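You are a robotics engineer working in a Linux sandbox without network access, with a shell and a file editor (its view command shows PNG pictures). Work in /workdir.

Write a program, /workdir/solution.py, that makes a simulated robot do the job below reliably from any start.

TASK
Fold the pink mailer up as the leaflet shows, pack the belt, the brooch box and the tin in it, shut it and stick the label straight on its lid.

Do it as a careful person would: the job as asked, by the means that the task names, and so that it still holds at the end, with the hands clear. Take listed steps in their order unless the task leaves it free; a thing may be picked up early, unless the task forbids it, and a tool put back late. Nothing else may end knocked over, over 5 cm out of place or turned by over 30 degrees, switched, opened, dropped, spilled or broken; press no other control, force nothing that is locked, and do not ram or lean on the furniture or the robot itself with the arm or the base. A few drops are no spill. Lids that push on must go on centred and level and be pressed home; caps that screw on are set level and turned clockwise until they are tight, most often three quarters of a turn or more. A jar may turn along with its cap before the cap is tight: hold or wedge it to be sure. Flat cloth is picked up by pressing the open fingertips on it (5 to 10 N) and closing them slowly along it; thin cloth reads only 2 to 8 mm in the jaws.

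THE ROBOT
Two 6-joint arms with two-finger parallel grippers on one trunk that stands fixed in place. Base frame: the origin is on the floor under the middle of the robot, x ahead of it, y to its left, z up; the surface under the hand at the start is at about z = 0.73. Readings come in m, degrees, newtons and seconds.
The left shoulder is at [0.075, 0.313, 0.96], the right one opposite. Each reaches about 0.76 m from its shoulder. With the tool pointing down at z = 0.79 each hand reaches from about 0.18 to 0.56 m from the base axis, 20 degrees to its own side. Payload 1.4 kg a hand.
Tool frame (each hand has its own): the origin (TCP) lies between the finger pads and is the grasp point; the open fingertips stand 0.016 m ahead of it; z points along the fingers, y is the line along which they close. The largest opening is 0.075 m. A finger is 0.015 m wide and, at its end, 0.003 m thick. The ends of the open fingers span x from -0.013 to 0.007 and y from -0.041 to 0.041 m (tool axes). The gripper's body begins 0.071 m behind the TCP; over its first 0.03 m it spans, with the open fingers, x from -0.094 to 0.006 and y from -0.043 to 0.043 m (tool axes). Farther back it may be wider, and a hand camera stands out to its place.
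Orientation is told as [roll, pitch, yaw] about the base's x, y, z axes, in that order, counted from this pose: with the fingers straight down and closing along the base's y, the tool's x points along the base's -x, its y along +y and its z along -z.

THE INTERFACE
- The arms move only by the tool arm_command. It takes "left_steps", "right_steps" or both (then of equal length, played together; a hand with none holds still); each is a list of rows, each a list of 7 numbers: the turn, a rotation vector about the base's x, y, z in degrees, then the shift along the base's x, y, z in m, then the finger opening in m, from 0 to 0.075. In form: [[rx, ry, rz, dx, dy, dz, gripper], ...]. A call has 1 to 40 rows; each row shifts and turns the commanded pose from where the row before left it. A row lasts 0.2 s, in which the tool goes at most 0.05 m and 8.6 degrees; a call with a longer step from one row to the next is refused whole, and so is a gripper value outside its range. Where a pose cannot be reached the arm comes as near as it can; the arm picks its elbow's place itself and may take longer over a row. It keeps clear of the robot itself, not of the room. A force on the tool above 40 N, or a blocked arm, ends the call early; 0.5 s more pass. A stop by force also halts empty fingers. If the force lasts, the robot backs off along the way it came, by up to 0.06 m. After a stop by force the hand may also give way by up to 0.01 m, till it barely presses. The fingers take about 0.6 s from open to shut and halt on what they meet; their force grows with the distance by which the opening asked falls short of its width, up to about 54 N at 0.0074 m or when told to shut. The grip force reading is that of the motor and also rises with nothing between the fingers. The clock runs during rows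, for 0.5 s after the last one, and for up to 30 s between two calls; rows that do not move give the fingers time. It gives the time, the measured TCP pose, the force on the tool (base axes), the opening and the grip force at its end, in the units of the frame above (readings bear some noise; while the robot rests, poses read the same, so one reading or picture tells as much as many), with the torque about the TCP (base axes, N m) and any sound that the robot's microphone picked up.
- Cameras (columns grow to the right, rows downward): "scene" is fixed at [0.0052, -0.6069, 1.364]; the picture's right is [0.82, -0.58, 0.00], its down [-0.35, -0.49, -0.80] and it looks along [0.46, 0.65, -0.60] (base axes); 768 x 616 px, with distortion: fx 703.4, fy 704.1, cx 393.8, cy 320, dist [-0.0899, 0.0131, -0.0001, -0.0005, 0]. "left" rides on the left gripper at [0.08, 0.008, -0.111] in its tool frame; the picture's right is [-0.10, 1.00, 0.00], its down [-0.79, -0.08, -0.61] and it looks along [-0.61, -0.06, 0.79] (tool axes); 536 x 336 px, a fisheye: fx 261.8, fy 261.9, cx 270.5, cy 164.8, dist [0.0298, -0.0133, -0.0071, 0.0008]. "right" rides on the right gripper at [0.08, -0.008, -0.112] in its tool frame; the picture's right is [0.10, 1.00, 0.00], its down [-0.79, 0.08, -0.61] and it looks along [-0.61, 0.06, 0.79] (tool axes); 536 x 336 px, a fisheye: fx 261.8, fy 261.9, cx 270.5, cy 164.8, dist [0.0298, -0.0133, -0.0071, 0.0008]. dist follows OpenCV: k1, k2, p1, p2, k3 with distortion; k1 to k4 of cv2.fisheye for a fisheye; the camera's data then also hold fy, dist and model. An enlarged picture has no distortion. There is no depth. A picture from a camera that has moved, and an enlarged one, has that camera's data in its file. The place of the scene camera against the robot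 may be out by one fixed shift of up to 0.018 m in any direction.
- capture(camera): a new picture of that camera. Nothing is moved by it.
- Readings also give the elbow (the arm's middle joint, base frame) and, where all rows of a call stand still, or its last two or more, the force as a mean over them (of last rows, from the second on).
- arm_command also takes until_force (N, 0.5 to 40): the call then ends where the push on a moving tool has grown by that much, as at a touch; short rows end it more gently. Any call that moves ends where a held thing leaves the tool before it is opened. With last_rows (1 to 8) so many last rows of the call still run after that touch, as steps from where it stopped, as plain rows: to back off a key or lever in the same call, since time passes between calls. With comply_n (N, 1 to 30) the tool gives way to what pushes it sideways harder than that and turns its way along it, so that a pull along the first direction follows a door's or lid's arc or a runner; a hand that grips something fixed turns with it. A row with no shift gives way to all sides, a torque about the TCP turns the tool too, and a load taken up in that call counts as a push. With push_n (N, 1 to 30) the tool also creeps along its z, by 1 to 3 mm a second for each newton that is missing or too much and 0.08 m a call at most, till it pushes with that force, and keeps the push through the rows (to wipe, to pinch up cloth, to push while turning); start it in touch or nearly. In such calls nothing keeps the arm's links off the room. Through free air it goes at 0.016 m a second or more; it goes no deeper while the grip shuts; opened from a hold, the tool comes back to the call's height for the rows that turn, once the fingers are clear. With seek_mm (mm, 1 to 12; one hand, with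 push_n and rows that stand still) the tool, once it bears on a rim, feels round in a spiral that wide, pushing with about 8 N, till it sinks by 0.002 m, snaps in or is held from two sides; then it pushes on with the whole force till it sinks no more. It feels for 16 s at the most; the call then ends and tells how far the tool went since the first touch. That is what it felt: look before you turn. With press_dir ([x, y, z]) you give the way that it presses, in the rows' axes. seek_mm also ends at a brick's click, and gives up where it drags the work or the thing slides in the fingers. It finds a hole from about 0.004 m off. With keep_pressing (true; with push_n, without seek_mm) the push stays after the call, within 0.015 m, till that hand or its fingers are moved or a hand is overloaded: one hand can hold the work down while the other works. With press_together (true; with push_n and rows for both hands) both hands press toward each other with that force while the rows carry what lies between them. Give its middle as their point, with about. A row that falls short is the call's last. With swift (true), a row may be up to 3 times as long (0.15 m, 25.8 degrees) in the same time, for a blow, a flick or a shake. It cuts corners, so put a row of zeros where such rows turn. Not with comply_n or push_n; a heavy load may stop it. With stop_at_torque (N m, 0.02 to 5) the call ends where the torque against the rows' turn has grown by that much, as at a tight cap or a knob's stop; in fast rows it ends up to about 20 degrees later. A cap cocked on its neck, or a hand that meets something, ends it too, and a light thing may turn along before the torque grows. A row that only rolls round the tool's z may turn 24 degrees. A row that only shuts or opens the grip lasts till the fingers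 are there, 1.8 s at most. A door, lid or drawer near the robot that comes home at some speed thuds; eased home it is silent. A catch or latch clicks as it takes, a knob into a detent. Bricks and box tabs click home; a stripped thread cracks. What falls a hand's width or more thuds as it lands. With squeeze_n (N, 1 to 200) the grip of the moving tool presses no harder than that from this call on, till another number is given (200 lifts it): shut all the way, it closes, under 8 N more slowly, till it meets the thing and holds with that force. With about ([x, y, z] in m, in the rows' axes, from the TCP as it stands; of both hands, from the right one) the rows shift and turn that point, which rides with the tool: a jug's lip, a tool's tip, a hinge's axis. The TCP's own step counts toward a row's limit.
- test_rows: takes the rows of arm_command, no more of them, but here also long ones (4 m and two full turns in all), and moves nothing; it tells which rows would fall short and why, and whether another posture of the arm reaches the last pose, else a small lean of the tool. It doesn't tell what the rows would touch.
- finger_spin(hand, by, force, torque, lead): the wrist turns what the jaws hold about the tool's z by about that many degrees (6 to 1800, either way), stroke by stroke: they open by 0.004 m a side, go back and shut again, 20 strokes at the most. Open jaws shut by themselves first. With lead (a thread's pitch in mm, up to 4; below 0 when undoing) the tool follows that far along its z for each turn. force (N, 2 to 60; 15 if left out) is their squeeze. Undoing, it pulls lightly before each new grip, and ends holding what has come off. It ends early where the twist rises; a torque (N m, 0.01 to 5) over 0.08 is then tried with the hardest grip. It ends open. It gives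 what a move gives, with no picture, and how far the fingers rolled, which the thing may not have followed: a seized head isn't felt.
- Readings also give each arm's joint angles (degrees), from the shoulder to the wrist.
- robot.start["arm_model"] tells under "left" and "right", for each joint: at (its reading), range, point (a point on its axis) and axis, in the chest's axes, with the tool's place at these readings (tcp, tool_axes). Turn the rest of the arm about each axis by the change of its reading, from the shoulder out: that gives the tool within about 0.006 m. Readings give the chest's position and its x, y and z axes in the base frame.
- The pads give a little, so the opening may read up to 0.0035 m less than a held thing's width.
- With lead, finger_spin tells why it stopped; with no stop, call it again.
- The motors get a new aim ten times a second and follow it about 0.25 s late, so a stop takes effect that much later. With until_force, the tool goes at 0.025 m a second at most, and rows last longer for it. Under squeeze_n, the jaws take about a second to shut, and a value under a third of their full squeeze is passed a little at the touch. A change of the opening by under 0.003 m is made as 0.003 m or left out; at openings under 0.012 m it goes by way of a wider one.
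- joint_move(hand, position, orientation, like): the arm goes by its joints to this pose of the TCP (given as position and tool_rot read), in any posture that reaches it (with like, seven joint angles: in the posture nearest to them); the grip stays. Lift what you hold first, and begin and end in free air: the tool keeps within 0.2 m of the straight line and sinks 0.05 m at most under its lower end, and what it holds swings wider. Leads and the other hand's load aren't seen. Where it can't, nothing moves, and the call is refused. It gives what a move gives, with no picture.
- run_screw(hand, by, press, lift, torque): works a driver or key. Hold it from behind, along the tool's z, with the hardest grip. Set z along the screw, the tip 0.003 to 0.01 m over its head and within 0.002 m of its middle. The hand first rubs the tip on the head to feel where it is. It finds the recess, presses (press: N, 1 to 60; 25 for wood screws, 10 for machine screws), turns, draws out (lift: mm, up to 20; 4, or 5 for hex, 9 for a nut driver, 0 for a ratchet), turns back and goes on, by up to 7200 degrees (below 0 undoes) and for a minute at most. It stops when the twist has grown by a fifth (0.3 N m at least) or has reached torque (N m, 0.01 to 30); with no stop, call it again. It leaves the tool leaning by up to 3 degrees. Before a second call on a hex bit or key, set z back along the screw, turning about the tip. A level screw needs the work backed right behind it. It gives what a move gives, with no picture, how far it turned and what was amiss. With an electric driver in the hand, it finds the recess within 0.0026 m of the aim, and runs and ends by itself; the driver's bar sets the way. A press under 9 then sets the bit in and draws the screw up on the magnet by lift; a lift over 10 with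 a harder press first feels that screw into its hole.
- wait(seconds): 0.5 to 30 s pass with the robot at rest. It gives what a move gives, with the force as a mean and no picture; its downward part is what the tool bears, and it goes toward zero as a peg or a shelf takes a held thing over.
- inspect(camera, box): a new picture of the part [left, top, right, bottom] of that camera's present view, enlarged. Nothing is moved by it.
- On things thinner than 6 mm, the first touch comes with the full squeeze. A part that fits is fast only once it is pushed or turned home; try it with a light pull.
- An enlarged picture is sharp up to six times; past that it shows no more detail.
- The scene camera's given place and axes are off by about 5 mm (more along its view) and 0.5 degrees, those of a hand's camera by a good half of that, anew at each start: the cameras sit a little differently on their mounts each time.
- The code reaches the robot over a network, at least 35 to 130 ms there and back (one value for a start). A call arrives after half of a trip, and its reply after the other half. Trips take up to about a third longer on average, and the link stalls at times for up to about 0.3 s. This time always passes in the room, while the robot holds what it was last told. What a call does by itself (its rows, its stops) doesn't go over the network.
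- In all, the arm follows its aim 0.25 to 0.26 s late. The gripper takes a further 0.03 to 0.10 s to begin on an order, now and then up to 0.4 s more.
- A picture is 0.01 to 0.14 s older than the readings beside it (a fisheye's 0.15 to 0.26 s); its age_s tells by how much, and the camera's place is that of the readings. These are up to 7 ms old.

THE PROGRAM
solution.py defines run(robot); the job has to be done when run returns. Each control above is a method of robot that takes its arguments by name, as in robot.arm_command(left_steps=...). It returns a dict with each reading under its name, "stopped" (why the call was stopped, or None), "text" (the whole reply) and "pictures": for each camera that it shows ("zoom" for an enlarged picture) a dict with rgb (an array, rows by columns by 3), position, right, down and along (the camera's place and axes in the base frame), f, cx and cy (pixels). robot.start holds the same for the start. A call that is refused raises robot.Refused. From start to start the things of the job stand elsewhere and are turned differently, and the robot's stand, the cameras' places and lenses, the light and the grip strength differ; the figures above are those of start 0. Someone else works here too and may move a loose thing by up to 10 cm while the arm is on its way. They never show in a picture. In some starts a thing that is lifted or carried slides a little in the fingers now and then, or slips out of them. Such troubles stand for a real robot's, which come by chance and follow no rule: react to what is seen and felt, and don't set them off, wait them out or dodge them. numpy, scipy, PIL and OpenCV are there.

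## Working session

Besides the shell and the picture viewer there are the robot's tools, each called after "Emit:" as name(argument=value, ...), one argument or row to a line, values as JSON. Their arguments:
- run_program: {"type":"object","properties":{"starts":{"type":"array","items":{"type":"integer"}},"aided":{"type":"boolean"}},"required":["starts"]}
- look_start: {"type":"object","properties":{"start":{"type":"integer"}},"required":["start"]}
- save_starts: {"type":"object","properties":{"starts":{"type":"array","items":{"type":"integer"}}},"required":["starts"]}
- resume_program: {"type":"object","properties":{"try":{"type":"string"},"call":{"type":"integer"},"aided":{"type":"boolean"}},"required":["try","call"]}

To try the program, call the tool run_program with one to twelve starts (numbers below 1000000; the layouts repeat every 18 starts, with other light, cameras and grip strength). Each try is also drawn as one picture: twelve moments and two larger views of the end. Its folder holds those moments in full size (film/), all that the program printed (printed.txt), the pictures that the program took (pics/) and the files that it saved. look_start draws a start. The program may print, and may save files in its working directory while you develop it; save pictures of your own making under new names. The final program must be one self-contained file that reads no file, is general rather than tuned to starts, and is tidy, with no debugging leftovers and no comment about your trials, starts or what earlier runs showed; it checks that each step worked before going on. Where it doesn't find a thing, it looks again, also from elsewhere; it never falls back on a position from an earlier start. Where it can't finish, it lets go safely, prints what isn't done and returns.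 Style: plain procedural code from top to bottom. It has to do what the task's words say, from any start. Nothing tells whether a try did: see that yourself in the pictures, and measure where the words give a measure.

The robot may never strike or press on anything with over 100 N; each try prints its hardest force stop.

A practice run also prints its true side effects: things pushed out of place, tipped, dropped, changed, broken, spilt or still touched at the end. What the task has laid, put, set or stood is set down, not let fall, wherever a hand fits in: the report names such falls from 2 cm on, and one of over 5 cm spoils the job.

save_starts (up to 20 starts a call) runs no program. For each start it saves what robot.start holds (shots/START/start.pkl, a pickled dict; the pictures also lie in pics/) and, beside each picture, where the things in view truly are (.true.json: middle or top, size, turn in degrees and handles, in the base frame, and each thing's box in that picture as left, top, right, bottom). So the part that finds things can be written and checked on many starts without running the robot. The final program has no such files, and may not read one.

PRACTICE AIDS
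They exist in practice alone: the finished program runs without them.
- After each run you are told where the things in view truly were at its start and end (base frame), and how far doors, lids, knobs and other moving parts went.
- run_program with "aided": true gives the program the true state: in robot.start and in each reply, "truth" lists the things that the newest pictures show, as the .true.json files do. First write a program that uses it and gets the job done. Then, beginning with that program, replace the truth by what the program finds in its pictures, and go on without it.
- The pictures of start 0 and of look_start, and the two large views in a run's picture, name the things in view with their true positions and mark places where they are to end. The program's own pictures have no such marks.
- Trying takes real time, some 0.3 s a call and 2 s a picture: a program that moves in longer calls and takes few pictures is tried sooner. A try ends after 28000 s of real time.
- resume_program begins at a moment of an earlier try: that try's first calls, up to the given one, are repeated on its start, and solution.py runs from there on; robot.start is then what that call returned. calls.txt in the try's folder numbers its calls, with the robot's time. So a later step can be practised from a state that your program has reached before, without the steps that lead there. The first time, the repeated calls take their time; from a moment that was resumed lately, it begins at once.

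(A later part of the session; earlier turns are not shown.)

```bash
cd /workdir && ls && wc -l src/*.py exp.py dev/*.py
```

```text
build.sh
dev
devwrap.py
dry.py
exp.py
lib0.py
mont.py
pics
res.sh
runs
shots
solution.py
src
start0
tmp
vis0.py
  142 src/10_geometry.py
  161 src/20_motion.py
  239 src/30_model.py
  232 src/40_vision.py
   88 src/50_start.py
   98 src/60_moves.py
   27 exp.py
   17 dev/cal.py
   24 dev/cal2.py
   38 dev/devlib.py
   26 dev/dry.py
   11 dev/fr.py
   21 dev/lay.py
    5 dev/lib.py
   17 dev/rect.py
   35 dev/s_back.py
   27 dev/s_blade.py
   32 dev/t_ba.py
   14 dev/t_search.py
    9 dev/tips.py
   13 dev/trk.py
 1276 total
```

```bash
cd /workdir && cat src/10_geometry.py src/20_motion.py src/30_model.py
```

```text
"""Fold a roll-end mailer, pack three things in it, shut it and label it.

Lengths are in millimetres and angles in degrees, except where the robot is spoken to.
The mailer's own frame has its origin on the table under the middle of its base,
X to the right, Y toward the lid and Z up.
"""
import cv2
import numpy as np
from scipy.optimize import least_squares
from scipy.spatial.transform import Rotation

HANDS = ("left", "right")
UP = np.array([0.0, 0.0, 1.0])
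STATE = {}


class Failed(Exception):
    """A step did not work and cannot be mended."""


# ---------------------------------------------------------------- small geometry

def sin(a):
    return np.sin(np.radians(a))


def cos(a):
    return np.cos(np.radians(a))


def vec(*v):
    return np.array(v, float)


def unit(v):
    v = np.asarray(v, float)
    return v / np.linalg.norm(v, axis=-1, keepdims=True)


def cross(a, b):
    return vec(a[1] * b[2] - a[2] * b[1], a[2] * b[0] - a[0] * b[2], a[0] * b[1] - a[1] * b[0])


def skew(v):
    return vec([0, -v[2], v[1]], [v[2], 0, -v[0]], [-v[1], v[0], 0])


def turn(rotvec):
    """Rotation matrix of a rotation vector."""
    angle = np.linalg.norm(rotvec)
    if angle < 1e-9:
        return np.eye(3)
    k = skew(np.asarray(rotvec, float) / angle)
    return np.eye(3) + sin(angle) * k + (1 - cos(angle)) * k @ k


def rotvec(R):
    return np.degrees(Rotation.from_matrix(R).as_rotvec())


def axes(z, x):
    """Tool axes with the fingers along z and the camera's side as near to x as can be."""
    z = unit(z)
    x = unit(np.asarray(x, float) - z * (z @ x))
    return np.array([x, cross(z, x), z]).T


def wrap(angle, period=360):
    return (angle + period / 2) % period - period / 2


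# ---------------------------------------------------------------- the arms' kinematics
# A pose is that of the middle of the fingertips, which stand TIP ahead of the robot's TCP.

TIP = 16.0
SIDE = {"left": -1, "right": 1}
SHOULDER = {"left": vec(60, 300, 960), "right": vec(60, -300, 960)}
UPPER_ARM, FOREARM, WRIST, HAND, ROLL_OFFSET, ELBOW_BEND = 264.0, 252.3, 74.0, 182.1, 44.5, 13.75
JOINT_LOW = vec(-148, -88, ELBOW_BEND, -88, 2, -118)
JOINT_HIGH = vec(173, 118, 175, 88, 178, 118)
STIFFNESS = vec(75, 70, 70, 20, 12, 10) * np.pi / 180      # N m a degree
TOOL_DOWN = np.diag([-1.0, 1.0, -1.0])


def forward(hand, q):
    """Fingertip position, tool axes, joint axes and joint points at the joint angles q."""
    s = SIDE[hand]
    out = vec(cos(s * q[0]), sin(s * q[0]), 0)
    across = vec(-out[1], out[0], 0)
    a1 = 90 - q[1]
    a2 = a1 - q[2] + ELBOW_BEND
    a3 = a2 - q[3] - ELBOW_BEND
    shoulder = SHOULDER[hand] + 20 * out
    elbow = shoulder + UPPER_ARM * (cos(a1) * out + sin(a1) * UP)
    wrist = elbow + FOREARM * (cos(a2) * out + sin(a2) * UP)
    link = cos(a3) * out + sin(a3) * UP
    centre = wrist + WRIST * link
    k = cross(link, across)
    z = cos(s * (90 - q[4])) * link + sin(s * (90 - q[4])) * across
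    x = -cos(s * q[5]) * k - sin(s * q[5]) * cross(z, k)
    return (centre + HAND * z + ROLL_OFFSET * x, np.array([x, cross(z, x), z]).T,
            np.array([s * UP, across, across, across, -s * k, s * z]),
            np.array([SHOULDER[hand], shoulder, elbow, wrist, centre, centre]))


def inverse(hand, p, R):
    """Joint angles for a pose, and how far they keep from their limits (below 0: out of reach)."""
    s = SIDE[hand]
    x, z = R[:, 0], R[:, 2]
    centre = p - HAND * z - ROLL_OFFSET * x - SHOULDER[hand]
    out = unit([centre[0], centre[1], 0])
    across = vec(-out[1], out[0], 0)
    link = unit(z - across * (z @ across))
    wrist = centre - WRIST * link
    r, h = wrist @ out - 20, wrist[2]
    span = np.hypot(r, h)
    bend = np.arccos(np.clip((UPPER_ARM ** 2 + span ** 2 - FOREARM ** 2) / (2 * UPPER_ARM * span), -1, 1))
    a1 = np.degrees(np.arctan2(h, r) + bend)
    a2 = np.degrees(np.arctan2(h - UPPER_ARM * sin(a1), r - UPPER_ARM * cos(a1)))
    a3 = np.degrees(np.arctan2(link[2], link @ out))
    k = cross(link, across)
    q = vec(s * np.degrees(np.arctan2(out[1], out[0])), 90 - a1, a1 - a2 + ELBOW_BEND, wrap(a2 - a3 - ELBOW_BEND),
            90 - s * np.degrees(np.arcsin(np.clip(z @ across, -1, 1))),
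            s * np.degrees(np.arctan2(-x @ cross(z, k), -x @ k)))
    margin = min((q - JOINT_LOW).min(), (JOINT_HIGH - q).min(), UPPER_ARM + FOREARM - span)
    return q, margin


def jacobian(hand, q, point=None):
    """Shift (mm) and turn (degrees) of a point on the tool for a degree of each joint."""
    p, _, joint_axes, points = forward(hand, q)
    levers = (p if point is None else point) - points
    return np.vstack([np.radians(np.cross(joint_axes, levers)).T, joint_axes.T])


def gravity_torque(hand, q):
    """Rough torque (N m) that the arm's own weight puts on each joint."""
    _, R, joint_axes, points = forward(hand, q)
    centres = np.array([points[0], points[1:3].mean(0), points[2:4].mean(0), points[3:5].mean(0), points[4],
                        points[4] + 70 * R[:, 2] + 10 * R[:, 0]])
    weights = 9.81 * vec(0, 1.2, 1.0, 0.45, 0.35, 0.7)
    return vec(*[cross(weights[j:] @ (centres[j:] - points[j]), -UP) @ joint_axes[j] / 1000 for j in range(6)])


# ---------------------------------------------------------------- moving the arms
# Paths are planned for the true fingertips. The commands differ from them by the calibrated
# errors of the joints, by what the soft joints need to push with a given force, and by their friction.

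ARM = {}
# Rows: the joints' offsets, their sag for each N m, and the shift and turn of the camera on its mount.
USUAL_ERRORS = np.array([[0] * 6, [0, 0.06, 0.07, 0.45, 0.4, 0], [0] * 6], float)
ERROR_SPREAD = np.array([[2] * 6, [0, 0.03, 0.05, 0.2, 0.2, 0], [3, 3, 3, 0.3, 0.3, 0.3]])
FLEX = vec(0.06, 0.06, 0.07, 0.45, 0.4, 0.4)             # degrees a N m by which the links give, unseen by the motors
FRICTION = vec(0.2, 0.45, 0.4, 0.35, 0.25, 0.25)       # degrees by which a joint trails its command


def start_arms(robot):
    STATE.update(robot=robot, reply=robot.start)
    for hand in HANDS:
        ARM[hand] = dict(zip(("offset", "sag", "mount"), USUAL_ERRORS))
        restart_arm(hand, 1000 * robot.start[hand + "_finger_gap"])


def pose(p, R, gap=0.0, force=(0, 0, 0), finger=0):
    """A waypoint. With finger +1 or -1, p is the end of that finger's pad instead of the middle."""
    return dict(p=np.asarray(p, float) - finger * gap / 2 * R[:, 1], R=R, gap=float(gap),
                force=np.asarray(force, float), finger=finger)


def read_pose(hand):
    reply = STATE["reply"]
    R = Rotation.from_euler("xyz", reply[hand + "_tool_rot"], degrees=True).as_matrix() @ TOOL_DOWN
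    return 1000 * vec(*reply[hand + "_position"]) + TIP * R[:, 2], R


def read_joints(hand):
    return inverse(hand, *read_pose(hand))[0]


def joint_error(hand, q, load=0.0):
    """By how much the joints truly stand off their readings, while they push with these torques."""
    return ARM[hand]["offset"] + ARM[hand]["sag"] * gravity_torque(hand, q) - FLEX * load


def true_pose(hand):
    q = read_joints(hand)
    return forward(hand, q + joint_error(hand, q, ARM[hand]["load"]))[:2]


def read_gap(hand):
    return 1000 * STATE["reply"][hand + "_finger_gap"]


def restart_arm(hand, gap):
    """Take the pose that the arm reads as the one it is commanded to, as after a stop."""
    ARM[hand].update(command=read_pose(hand), q=read_joints(hand), drift=np.zeros(6), trim=np.zeros(6), load=0.0)
    ARM[hand]["aim"] = pose(*true_pose(hand), min(gap, 75))


def between(a, b, t):
    w = {k: a[k] + t * (b[k] - a[k]) for k in ("p", "gap", "force", "finger")}
    w["R"] = turn(t * rotvec(b["R"] @ a["R"].T)) @ a["R"]
    return w


def push_torque(hand, q, way):
    """The joints' torques for a waypoint's force; less if the arm would lag so far as to count as blocked."""
    contact = way["p"] + way["finger"] * way["gap"] / 2 * way["R"][:, 1]
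    torque = np.degrees(jacobian(hand, q, contact)[:3].T @ way["force"]) / 1000
    return torque / max(1, np.abs(torque / STIFFNESS).max() / 7.5)


def as_commanded(hand, way):
    """The pose that the robot is told for a waypoint, which is the one that its own guard looks at."""
    q = inverse(hand, way["p"], way["R"])[0]
    torque = push_torque(hand, q, way)
    return pose(*forward(hand, q - joint_error(hand, q, torque) + torque / STIFFNESS)[:2], way["gap"])


def rows_to(hand, way):
    """The rows of arm_command that take a hand to one waypoint close by."""
    arm = ARM[hand]
    q, margin = inverse(hand, way["p"], way["R"])
    if margin < 0:
        raise Failed(f"a place is out of the {hand} arm's reach")
    torque = push_torque(hand, q, way)
    q = q - joint_error(hand, q, torque)
    arm["drift"] = np.clip(arm["drift"] + (q - arm["q"]) / 0.25, -1, 1)
    arm["trim"] = arm["trim"] * np.exp(-np.abs(q - arm["q"]) / 3)
    p, R = forward(hand, q + torque / STIFFNESS + FRICTION * arm["drift"] + arm["trim"])[:2]
    p0, R0 = arm["command"]
    shift = (p - TIP * R[:, 2]) - (p0 - TIP * R0[:, 2])
    arm.update(command=(p, R), aim=way, q=q, load=torque)
    return [*rotvec(R @ R0.T), *(shift / 1000), float(np.clip(way["gap"], 0, 75)) / 1000]


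def send(rows, **options):
    """Play rows; those that are too long for the robot are split."""
    plan = {hand: [] for hand in rows}
    for step in zip(*rows.values()):
        parts = int(max(max(np.linalg.norm(r[:3]) / 8.4, np.linalg.norm(r[3:6]) / 0.048) for r in step)) + 1
        for hand, r in zip(rows, step):
            plan[hand] += [[float(v) / parts for v in r[:6]] + [r[6]]] * parts
    count = len(next(iter(plan.values())))
    for first in range(0, count, 40):
        steps = {hand + "_steps": r[first:first + 40] for hand, r in plan.items()}
        verdict = STATE["robot"].test_rows(**steps)["text"]
        if "fall short" in verdict:
            note("SHORT", verdict)  #dev
            raise Failed("the arms cannot make a move: " + verdict)
        STATE["reply"] = STATE["robot"].arm_command(**steps, **options)
        if STATE["reply"]["stopped"]:
            note("STOP", STATE["reply"]["stopped"])  #dev
            for hand in rows:
                restart_arm(hand, ARM[hand]["aim"]["gap"])
            return False
    return True


def move(paths, speed=20.0, spin=6.0, rest=1, **options):
    """Lead one hand or both through waypoints, at so many mm and degrees a row. False if stopped."""
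    paths = {hand: [ARM[hand]["aim"]] + (path if isinstance(path, list) else [path]) for hand, path in paths.items()}
    longest = max(map(len, paths.values()))
    paths = {hand: path + path[-1:] * (longest - len(path)) for hand, path in paths.items()}
    rows = {hand: [] for hand in paths}
    for i in range(1, longest):
        count = max(max(np.linalg.norm(path[i]["p"] - path[i - 1]["p"]) / speed,
                        np.linalg.norm(rotvec(path[i]["R"] @ path[i - 1]["R"].T)) / spin,
                        np.linalg.norm(path[i]["force"] - path[i - 1]["force"]) / 5,
                        abs(path[i]["gap"] - path[i - 1]["gap"]) / 25) for path in paths.values())
        count = max(1, int(np.ceil(count - 1e-6)))
        for hand, path in paths.items():
            rows[hand] += [rows_to(hand, between(path[i - 1], path[i], (k + 1) / count)) for k in range(count)]
    for hand in rows:
        rows[hand] += [[0.0] * 6 + rows[hand][-1][6:]] * rest
    return send(rows, **options)


def jump(hand, way):
    """Go by the joints to a pose in free air; this also tells the robot the exact command."""
    q = inverse(hand, way["p"], way["R"])[0]
    q = q - joint_error(hand, q)
    p, R = forward(hand, q)[:2]
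    STATE["reply"] = STATE["robot"].joint_move(
        hand=hand, position=[float(v) for v in (p - TIP * R[:, 2]) / 1000],
        orientation=[float(v) for v in Rotation.from_matrix(R @ TOOL_DOWN).as_euler("xyz", degrees=True)],
        like=[float(v) for v in np.insert(q, 2, 0)])
    ARM[hand].update(command=(p, R), aim=dict(way, gap=ARM[hand]["aim"]["gap"]), q=q, drift=np.zeros(6), trim=np.zeros(6))


def settle(hand, tolerance=1.0):
    """In free air, nudge the joints until the fingertips are where they are meant to be."""
    arm = ARM[hand]
    for _ in range(4):
        lag = arm["q"] - read_joints(hand)
        slope = jacobian(hand, arm["q"])[:3]
        if np.linalg.norm(slope @ lag) < tolerance:
            break
        large = np.linalg.norm(slope * lag, axis=0) > tolerance / 2
        arm["trim"] = arm["trim"] + np.where(large & (lag * arm["drift"] > 0), lag, 0)
        arm["drift"] = np.where(large, np.sign(lag), arm["drift"])
        send({hand: [rows_to(hand, arm["aim"])]})
    note("settle", hand, _, jacobian(hand, arm["q"])[:3] @ (arm["q"] - read_joints(hand)))  #dev


# ---------------------------------------------------------------- the mailer as hinged panels

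CARD = 3.0
TABLE = 730.0
MAILER = dict(place=vec(380, -60, TABLE), yaw=-90.0, folds={})


def circle(x, y, radius, first, last, count):
    return [(x + radius * cos(a), y + radius * sin(a)) for a in np.linspace(first, last, count)]


def mirror(points, sx=1, sy=1):
    """Mirrored points, still anticlockwise."""
    return [(sx * x, sy * y) for x, y in points][::sx * sy]


def edge_samples(lines):
    """Points (x, y, dx, dy) about 4 mm apart along the lines."""
    samples = []
    for line in lines:
        for a, b in zip(np.array(line[:-1], float), np.array(line[1:], float)):
            count = max(1, round(np.linalg.norm(b - a) / 4))
            samples += [[*(a + (b - a) * (i + 0.5) / count), *unit(b - a)] for i in range(count)]
    return np.array(samples).reshape(-1, 4)


def blank_panels():
    """Each panel's parent, crease, outline and cut edges on the flat blank."""
    panels = {}

    def add(name, parent, crease, outline, cuts):
        panels[name] = dict(parent=parent, crease=vec(*crease, 0), outline=np.array(outline, float),
                            out=np.sign(vec(*crease, 0)), cuts=edge_samples(cuts))

    slot = [(79.3, 16.8), (79.3, 39.5), (84.3, 39.5), (84.3, 16.8), (79.3, 16.8)]
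    rim = [(-85, -114.7), *circle(0, -114.7, 11, 180, 0, 7), (85, -114.7)]
    tuck = [(72.5, 218.5), *circle(52, 253, 20.5, 0, 90, 5)]
    tuck += mirror(tuck, -1)
    ear = [(85, 57), (130.5, 57), (134.3, 61.5), (134.3, 96.8), (109.5, 111.2), (85, 112.4)]
    wing = [(77.5, 117.5), (85, 118.7), (96.7, 124.4), (109.5, 135.4), (120.3, 148.7), (128.6, 162), (128.6, 194),
            (77.5, 212.4)]
    outer = [(88, -55.3), (149.5, -55.3), (149.5, 55.3), (88, 55.3)]
    inner = [(156.5, -51), (214.5, -48.2), (214.5, 48.2), (156.5, 51)]
    add("base", None, (0, 0), [(-88, -54), (88, -54), (88, 54), (-88, 54)],
        [mirror(slot, sx, sy) for sx in (1, -1) for sy in (1, -1)])
    add("front wall", "base", (0, -54), [(-85, -54), *rim, (85, -54)], [rim])
    add("back wall", "base", (0, 54), [(85, 54), (85, 115), (-85, 115), (-85, 54)], [])
    add("lid", "back wall", (0, 115), [(77.5, 115), (77.5, 218.5), (-77.5, 218.5), (-77.5, 115)], [])
    add("tuck", "lid", (0, 218.5), tuck, [tuck])
    for side, s in SIDE.items():
        add(side + " front ear", "front wall", (85 * s, 0), mirror(ear, s, -1), [mirror(ear, s, -1)])
        add(side + " back ear", "back wall", (85 * s, 0), mirror(ear, s), [mirror(ear, s)])
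        add(side + " lid wing", "lid", (77.5 * s, 0), mirror(wing, s), [mirror(wing, s)])
        add(side + " outer wall", "base", (88 * s, 0), mirror(outer, s),
            [mirror([(95, -55.3), outer[1]], s, sy) for sy in (1, -1)])
        add(side + " wall top", side + " outer wall", (149.5 * s, 0),
            mirror([(149.5, -51), inner[0], inner[3], (149.5, 51)], s), [])
        add(side + " inner wall", side + " wall top", (156.5 * s, 0), mirror(inner, s),
            [mirror(inner[:2] + [(214.5, -39)], s, sy) for sy in (1, -1)] + [mirror([(214.5, -16), (214.5, 16)], s)])
    return panels


PANELS = blank_panels()


def panel_frames(mailer):
    """For each panel (R, t): a point of the flat blank's middle plane lies at R @ point + t."""
    frames = {"base": (turn(mailer["yaw"] * UP), mailer["place"] + CARD / 2 * UP)}
    for name, panel in PANELS.items():
        if panel["parent"]:
            R0, t0 = frames[panel["parent"]]
            R = turn(cross(panel["out"], UP) * mailer["folds"].get(name, 0))
            frames[name] = (R0 @ R, t0 + R0 @ (panel["crease"] - R @ panel["crease"]))
    return frames


def within(outline, points):
    a, b = outline, np.roll(outline, -1, 0)
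    x, y = points[:, :1], points[:, 1:2]
    crossing = x < (b[:, 0] - a[:, 0]) * (y - a[:, 1]) / (b[:, 1] - a[:, 1] + 1e-9) + a[:, 0]
    return (((a[:, 1] > y) != (b[:, 1] > y)) & crossing).sum(1) % 2 == 1


def first_hit(frames, eye, points):
    """Where the rays from the eye first meet card: 1 at the points themselves, infinite if nowhere."""
    nearest = np.full(len(points), np.inf)
    for name, (R, t) in frames.items():
        e, q = (eye - t) @ R, (points - t) @ R
        along = (np.sign(e[2]) * CARD / 2 - e[2]) / (q[:, 2] - e[2] + 1e-9)
        met = (along > 0) & within(PANELS[name]["outline"], e + along[:, None] * (q - e))
        nearest = np.where(met, np.minimum(along, nearest), nearest)
    return nearest


def on_mailer(*point):
    return MAILER["place"] + along_mailer(*point)


def along_mailer(*direction):
    return turn(MAILER["yaw"] * UP) @ vec(*direction)


def in_mailer(point):
    return (point - MAILER["place"]) @ turn(MAILER["yaw"] * UP)


# ---------------------------------------------------------------- room for the hands

def gripper_balls():
    """Rows (x, y, z, radius, finger) that roughly fill the shut gripper, from its fingertips."""
    balls = []
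    for z, half in ((-3, 1.6), (-10, 2.3), (-19, 3.4), (-30, 5), (-42, 7.5), (-55, 10.5), (-70, 13.5)):
        far = np.interp(-z, (0, 51, 71), (-6, -55, -94))
        for x in np.linspace(6 - half, far + half, 2 + int((6 - far) / 18)):
            balls += [(x, s * half, z, half, s) for s in (1, -1)]
    balls += [(x, y, -102, 17, 0) for x in (-9, -33, -56, -79) for y in (-27, 0, 27)]
    balls += [(-ROLL_OFFSET, 0, z, 36, 0) for z in (-130, -155, -182)]
    balls += [(x, 0, -140, 12, 0) for x in (5, 30, 55)] + [(84, 0, -135, 24, 0)]
    return np.array(balls)


GRIPPER = gripper_balls()
BEHIND_FINGERS = np.r_[GRIPPER[:, 2] < -50, [True] * 5]
ROOM = {"robot": (vec(0, 0, 870), 0.0, vec(145, 480, 28))}      # boxes: middle, yaw, half size


def arm_balls(hand, way):
    """Middles and radii of balls round the gripper, the wrist and the forearm."""
    local = GRIPPER[:, :3] + np.outer(GRIPPER[:, 4], (0, way["gap"] / 2, 0))
    elbow, wrist, centre = forward(hand, inverse(hand, way["p"], way["R"])[0])[3][2:5]
    links = [(wrist + centre) / 2] + [wrist + t * (elbow - wrist) for t in (0, 0.2, 0.4, 0.6)]
    return np.vstack([way["p"] + local @ way["R"].T, links]), np.r_[GRIPPER[:, 3], [42] * len(links)]


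def box_distance(box, points):
    middle, yaw, half = box
    return np.linalg.norm(np.maximum(np.abs((points - middle) @ turn(yaw * UP)) - half, 0), axis=1)


def room_clearance(balls):
    return min((box_distance(box, balls[0]) - balls[1]).min() for box in ROOM.values())


def hand_clearance(a, b):
    return (np.linalg.norm(a[0][:, None] - b[0], axis=2) - a[1][:, None] - b[1]).min()


def card_clearance(balls, frames):
    middles, radii = balls
    least = (middles[:, 2] - MAILER["place"][2] - radii).min()
    for name, (R, t) in frames.items():
        outline, local = PANELS[name]["outline"], (middles - t) @ R
        aside = np.maximum(np.maximum(outline.min(0) - local[:, :2], local[:, :2] - outline.max(0)), 0)
        least = min(least, (np.hypot(np.linalg.norm(aside, axis=1), local[:, 2]) - radii).min() - CARD / 2)
    return least


def other(hand):
    return HANDS[1 - HANDS.index(hand)]


def clearance(hand, way, frames):
    """How far an arm keeps from the table, the mailer, the things about and the other arm."""
    balls, beside = arm_balls(hand, way), ARM[other(hand)]
    told = arm_balls(other(hand), pose(*beside["command"], beside["aim"]["gap"]))
    return min(card_clearance(balls, frames), room_clearance(balls), hand_clearance(balls, told) - 5,
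               hand_clearance(balls, arm_balls(other(hand), beside["aim"])) - 10)


def folded(**changes):
    """The panels' frames if some of the folds, named with _ for a space, were changed."""
    return panel_frames({**MAILER, "folds": {**MAILER["folds"], **{k.replace("_", " "): v for k, v in changes.items()}}})


def roomiest(hand, options, beside=(), shapes=(), enough=15):
    """Of several paths, the first with enough room, or else the one with the most.

    Room is kept from the joints' limits, the things about, the other hand's path beside it
    and, but for the fingers, from the mailer in the given shapes.
    """
    others = [(arm_balls(other(hand), way), arm_balls(other(hand), as_commanded(other(hand), way))) for way in beside]
    best, most = None, 0
    for path in options:
        room = np.inf
        for way in path:
            room = min(room, 2 * inverse(hand, way["p"], way["R"])[1] - 4)
            if room > most:
                order = as_commanded(hand, way)
                balls, told = arm_balls(hand, way), arm_balls(hand, order)
                body = tuple(values[BEHIND_FINGERS] for values in balls)
                room = min(room, 2 * inverse(hand, order["p"], order["R"])[1] - 4, room_clearance(balls),
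                           (box_distance(ROOM["robot"], told[0]) - told[1]).min(),
                           *(card_clearance(body, frames) for frames in shapes),
                           *(min(hand_clearance(balls, a) - 8, hand_clearance(told, b)) for a, b in others))
        if room >= enough:
            return path
        if room > most:
            best, most = path, room
    note("tight", hand, most)  #dev
    if best is None:
        raise Failed(f"there is no room for the {hand} hand to work")
    return best


def home(hand, gap=0.0):
    return pose(vec(250, -380 * SIDE[hand], 940), TOOL_DOWN, gap)


def joint_path(hand, corners, gap):
    ways = []
    for a, b in zip(corners[:-1], corners[1:]):
        count = int(np.abs((b - a) / vec(4, 4, 4, 7, 7, 8)).max()) + 1
        ways += [pose(*forward(hand, a + (b - a) * (i + 1) / count)[:2], gap) for i in range(count)]
    return ways


def travel(hand, goal, rest=1):
    """Go through free air to a pose, by a detour if the straight way in the joints is not clear."""
    start = ARM[hand]["aim"]
    (first, _), (last, margin), (away, _) = (inverse(hand, w["p"], w["R"]) for w in (start, goal, home(hand)))
    if margin < 0:
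        raise Failed(f"a place is out of the {hand} arm's reach")
    frames = panel_frames(MAILER)
    ends = [(w["p"], min(clearance(hand, w, frames), 25) - 3) for w in (start, goal)]
    chance = np.random.default_rng(0)
    for attempt in range(120):
        pull = min(attempt / 16, 1)
        vias = [q + pull * chance.uniform(0, 1) * (away - q) * (1, 1, 1, 1, 1, chance.uniform(0, 1))
                + pull * chance.normal(0, 8, 6) for q in (first, last)]
        vias = [np.clip(q, JOINT_LOW + 3, JOINT_HIGH - 3) for q in vias] if attempt else []
        ways = joint_path(hand, [first, *vias, last], goal["gap"])
        if all(clearance(hand, w, frames) > min(22, *(c + 0.15 * np.linalg.norm(w["p"] - p) for p, c in ends))
               for w in ways):
            if not move({hand: ways}, speed=45, spin=8.3, rest=rest):
                raise Failed(f"the {hand} arm met something on its way")
            return
    raise Failed(f"there is no free way for the {hand} arm")
```

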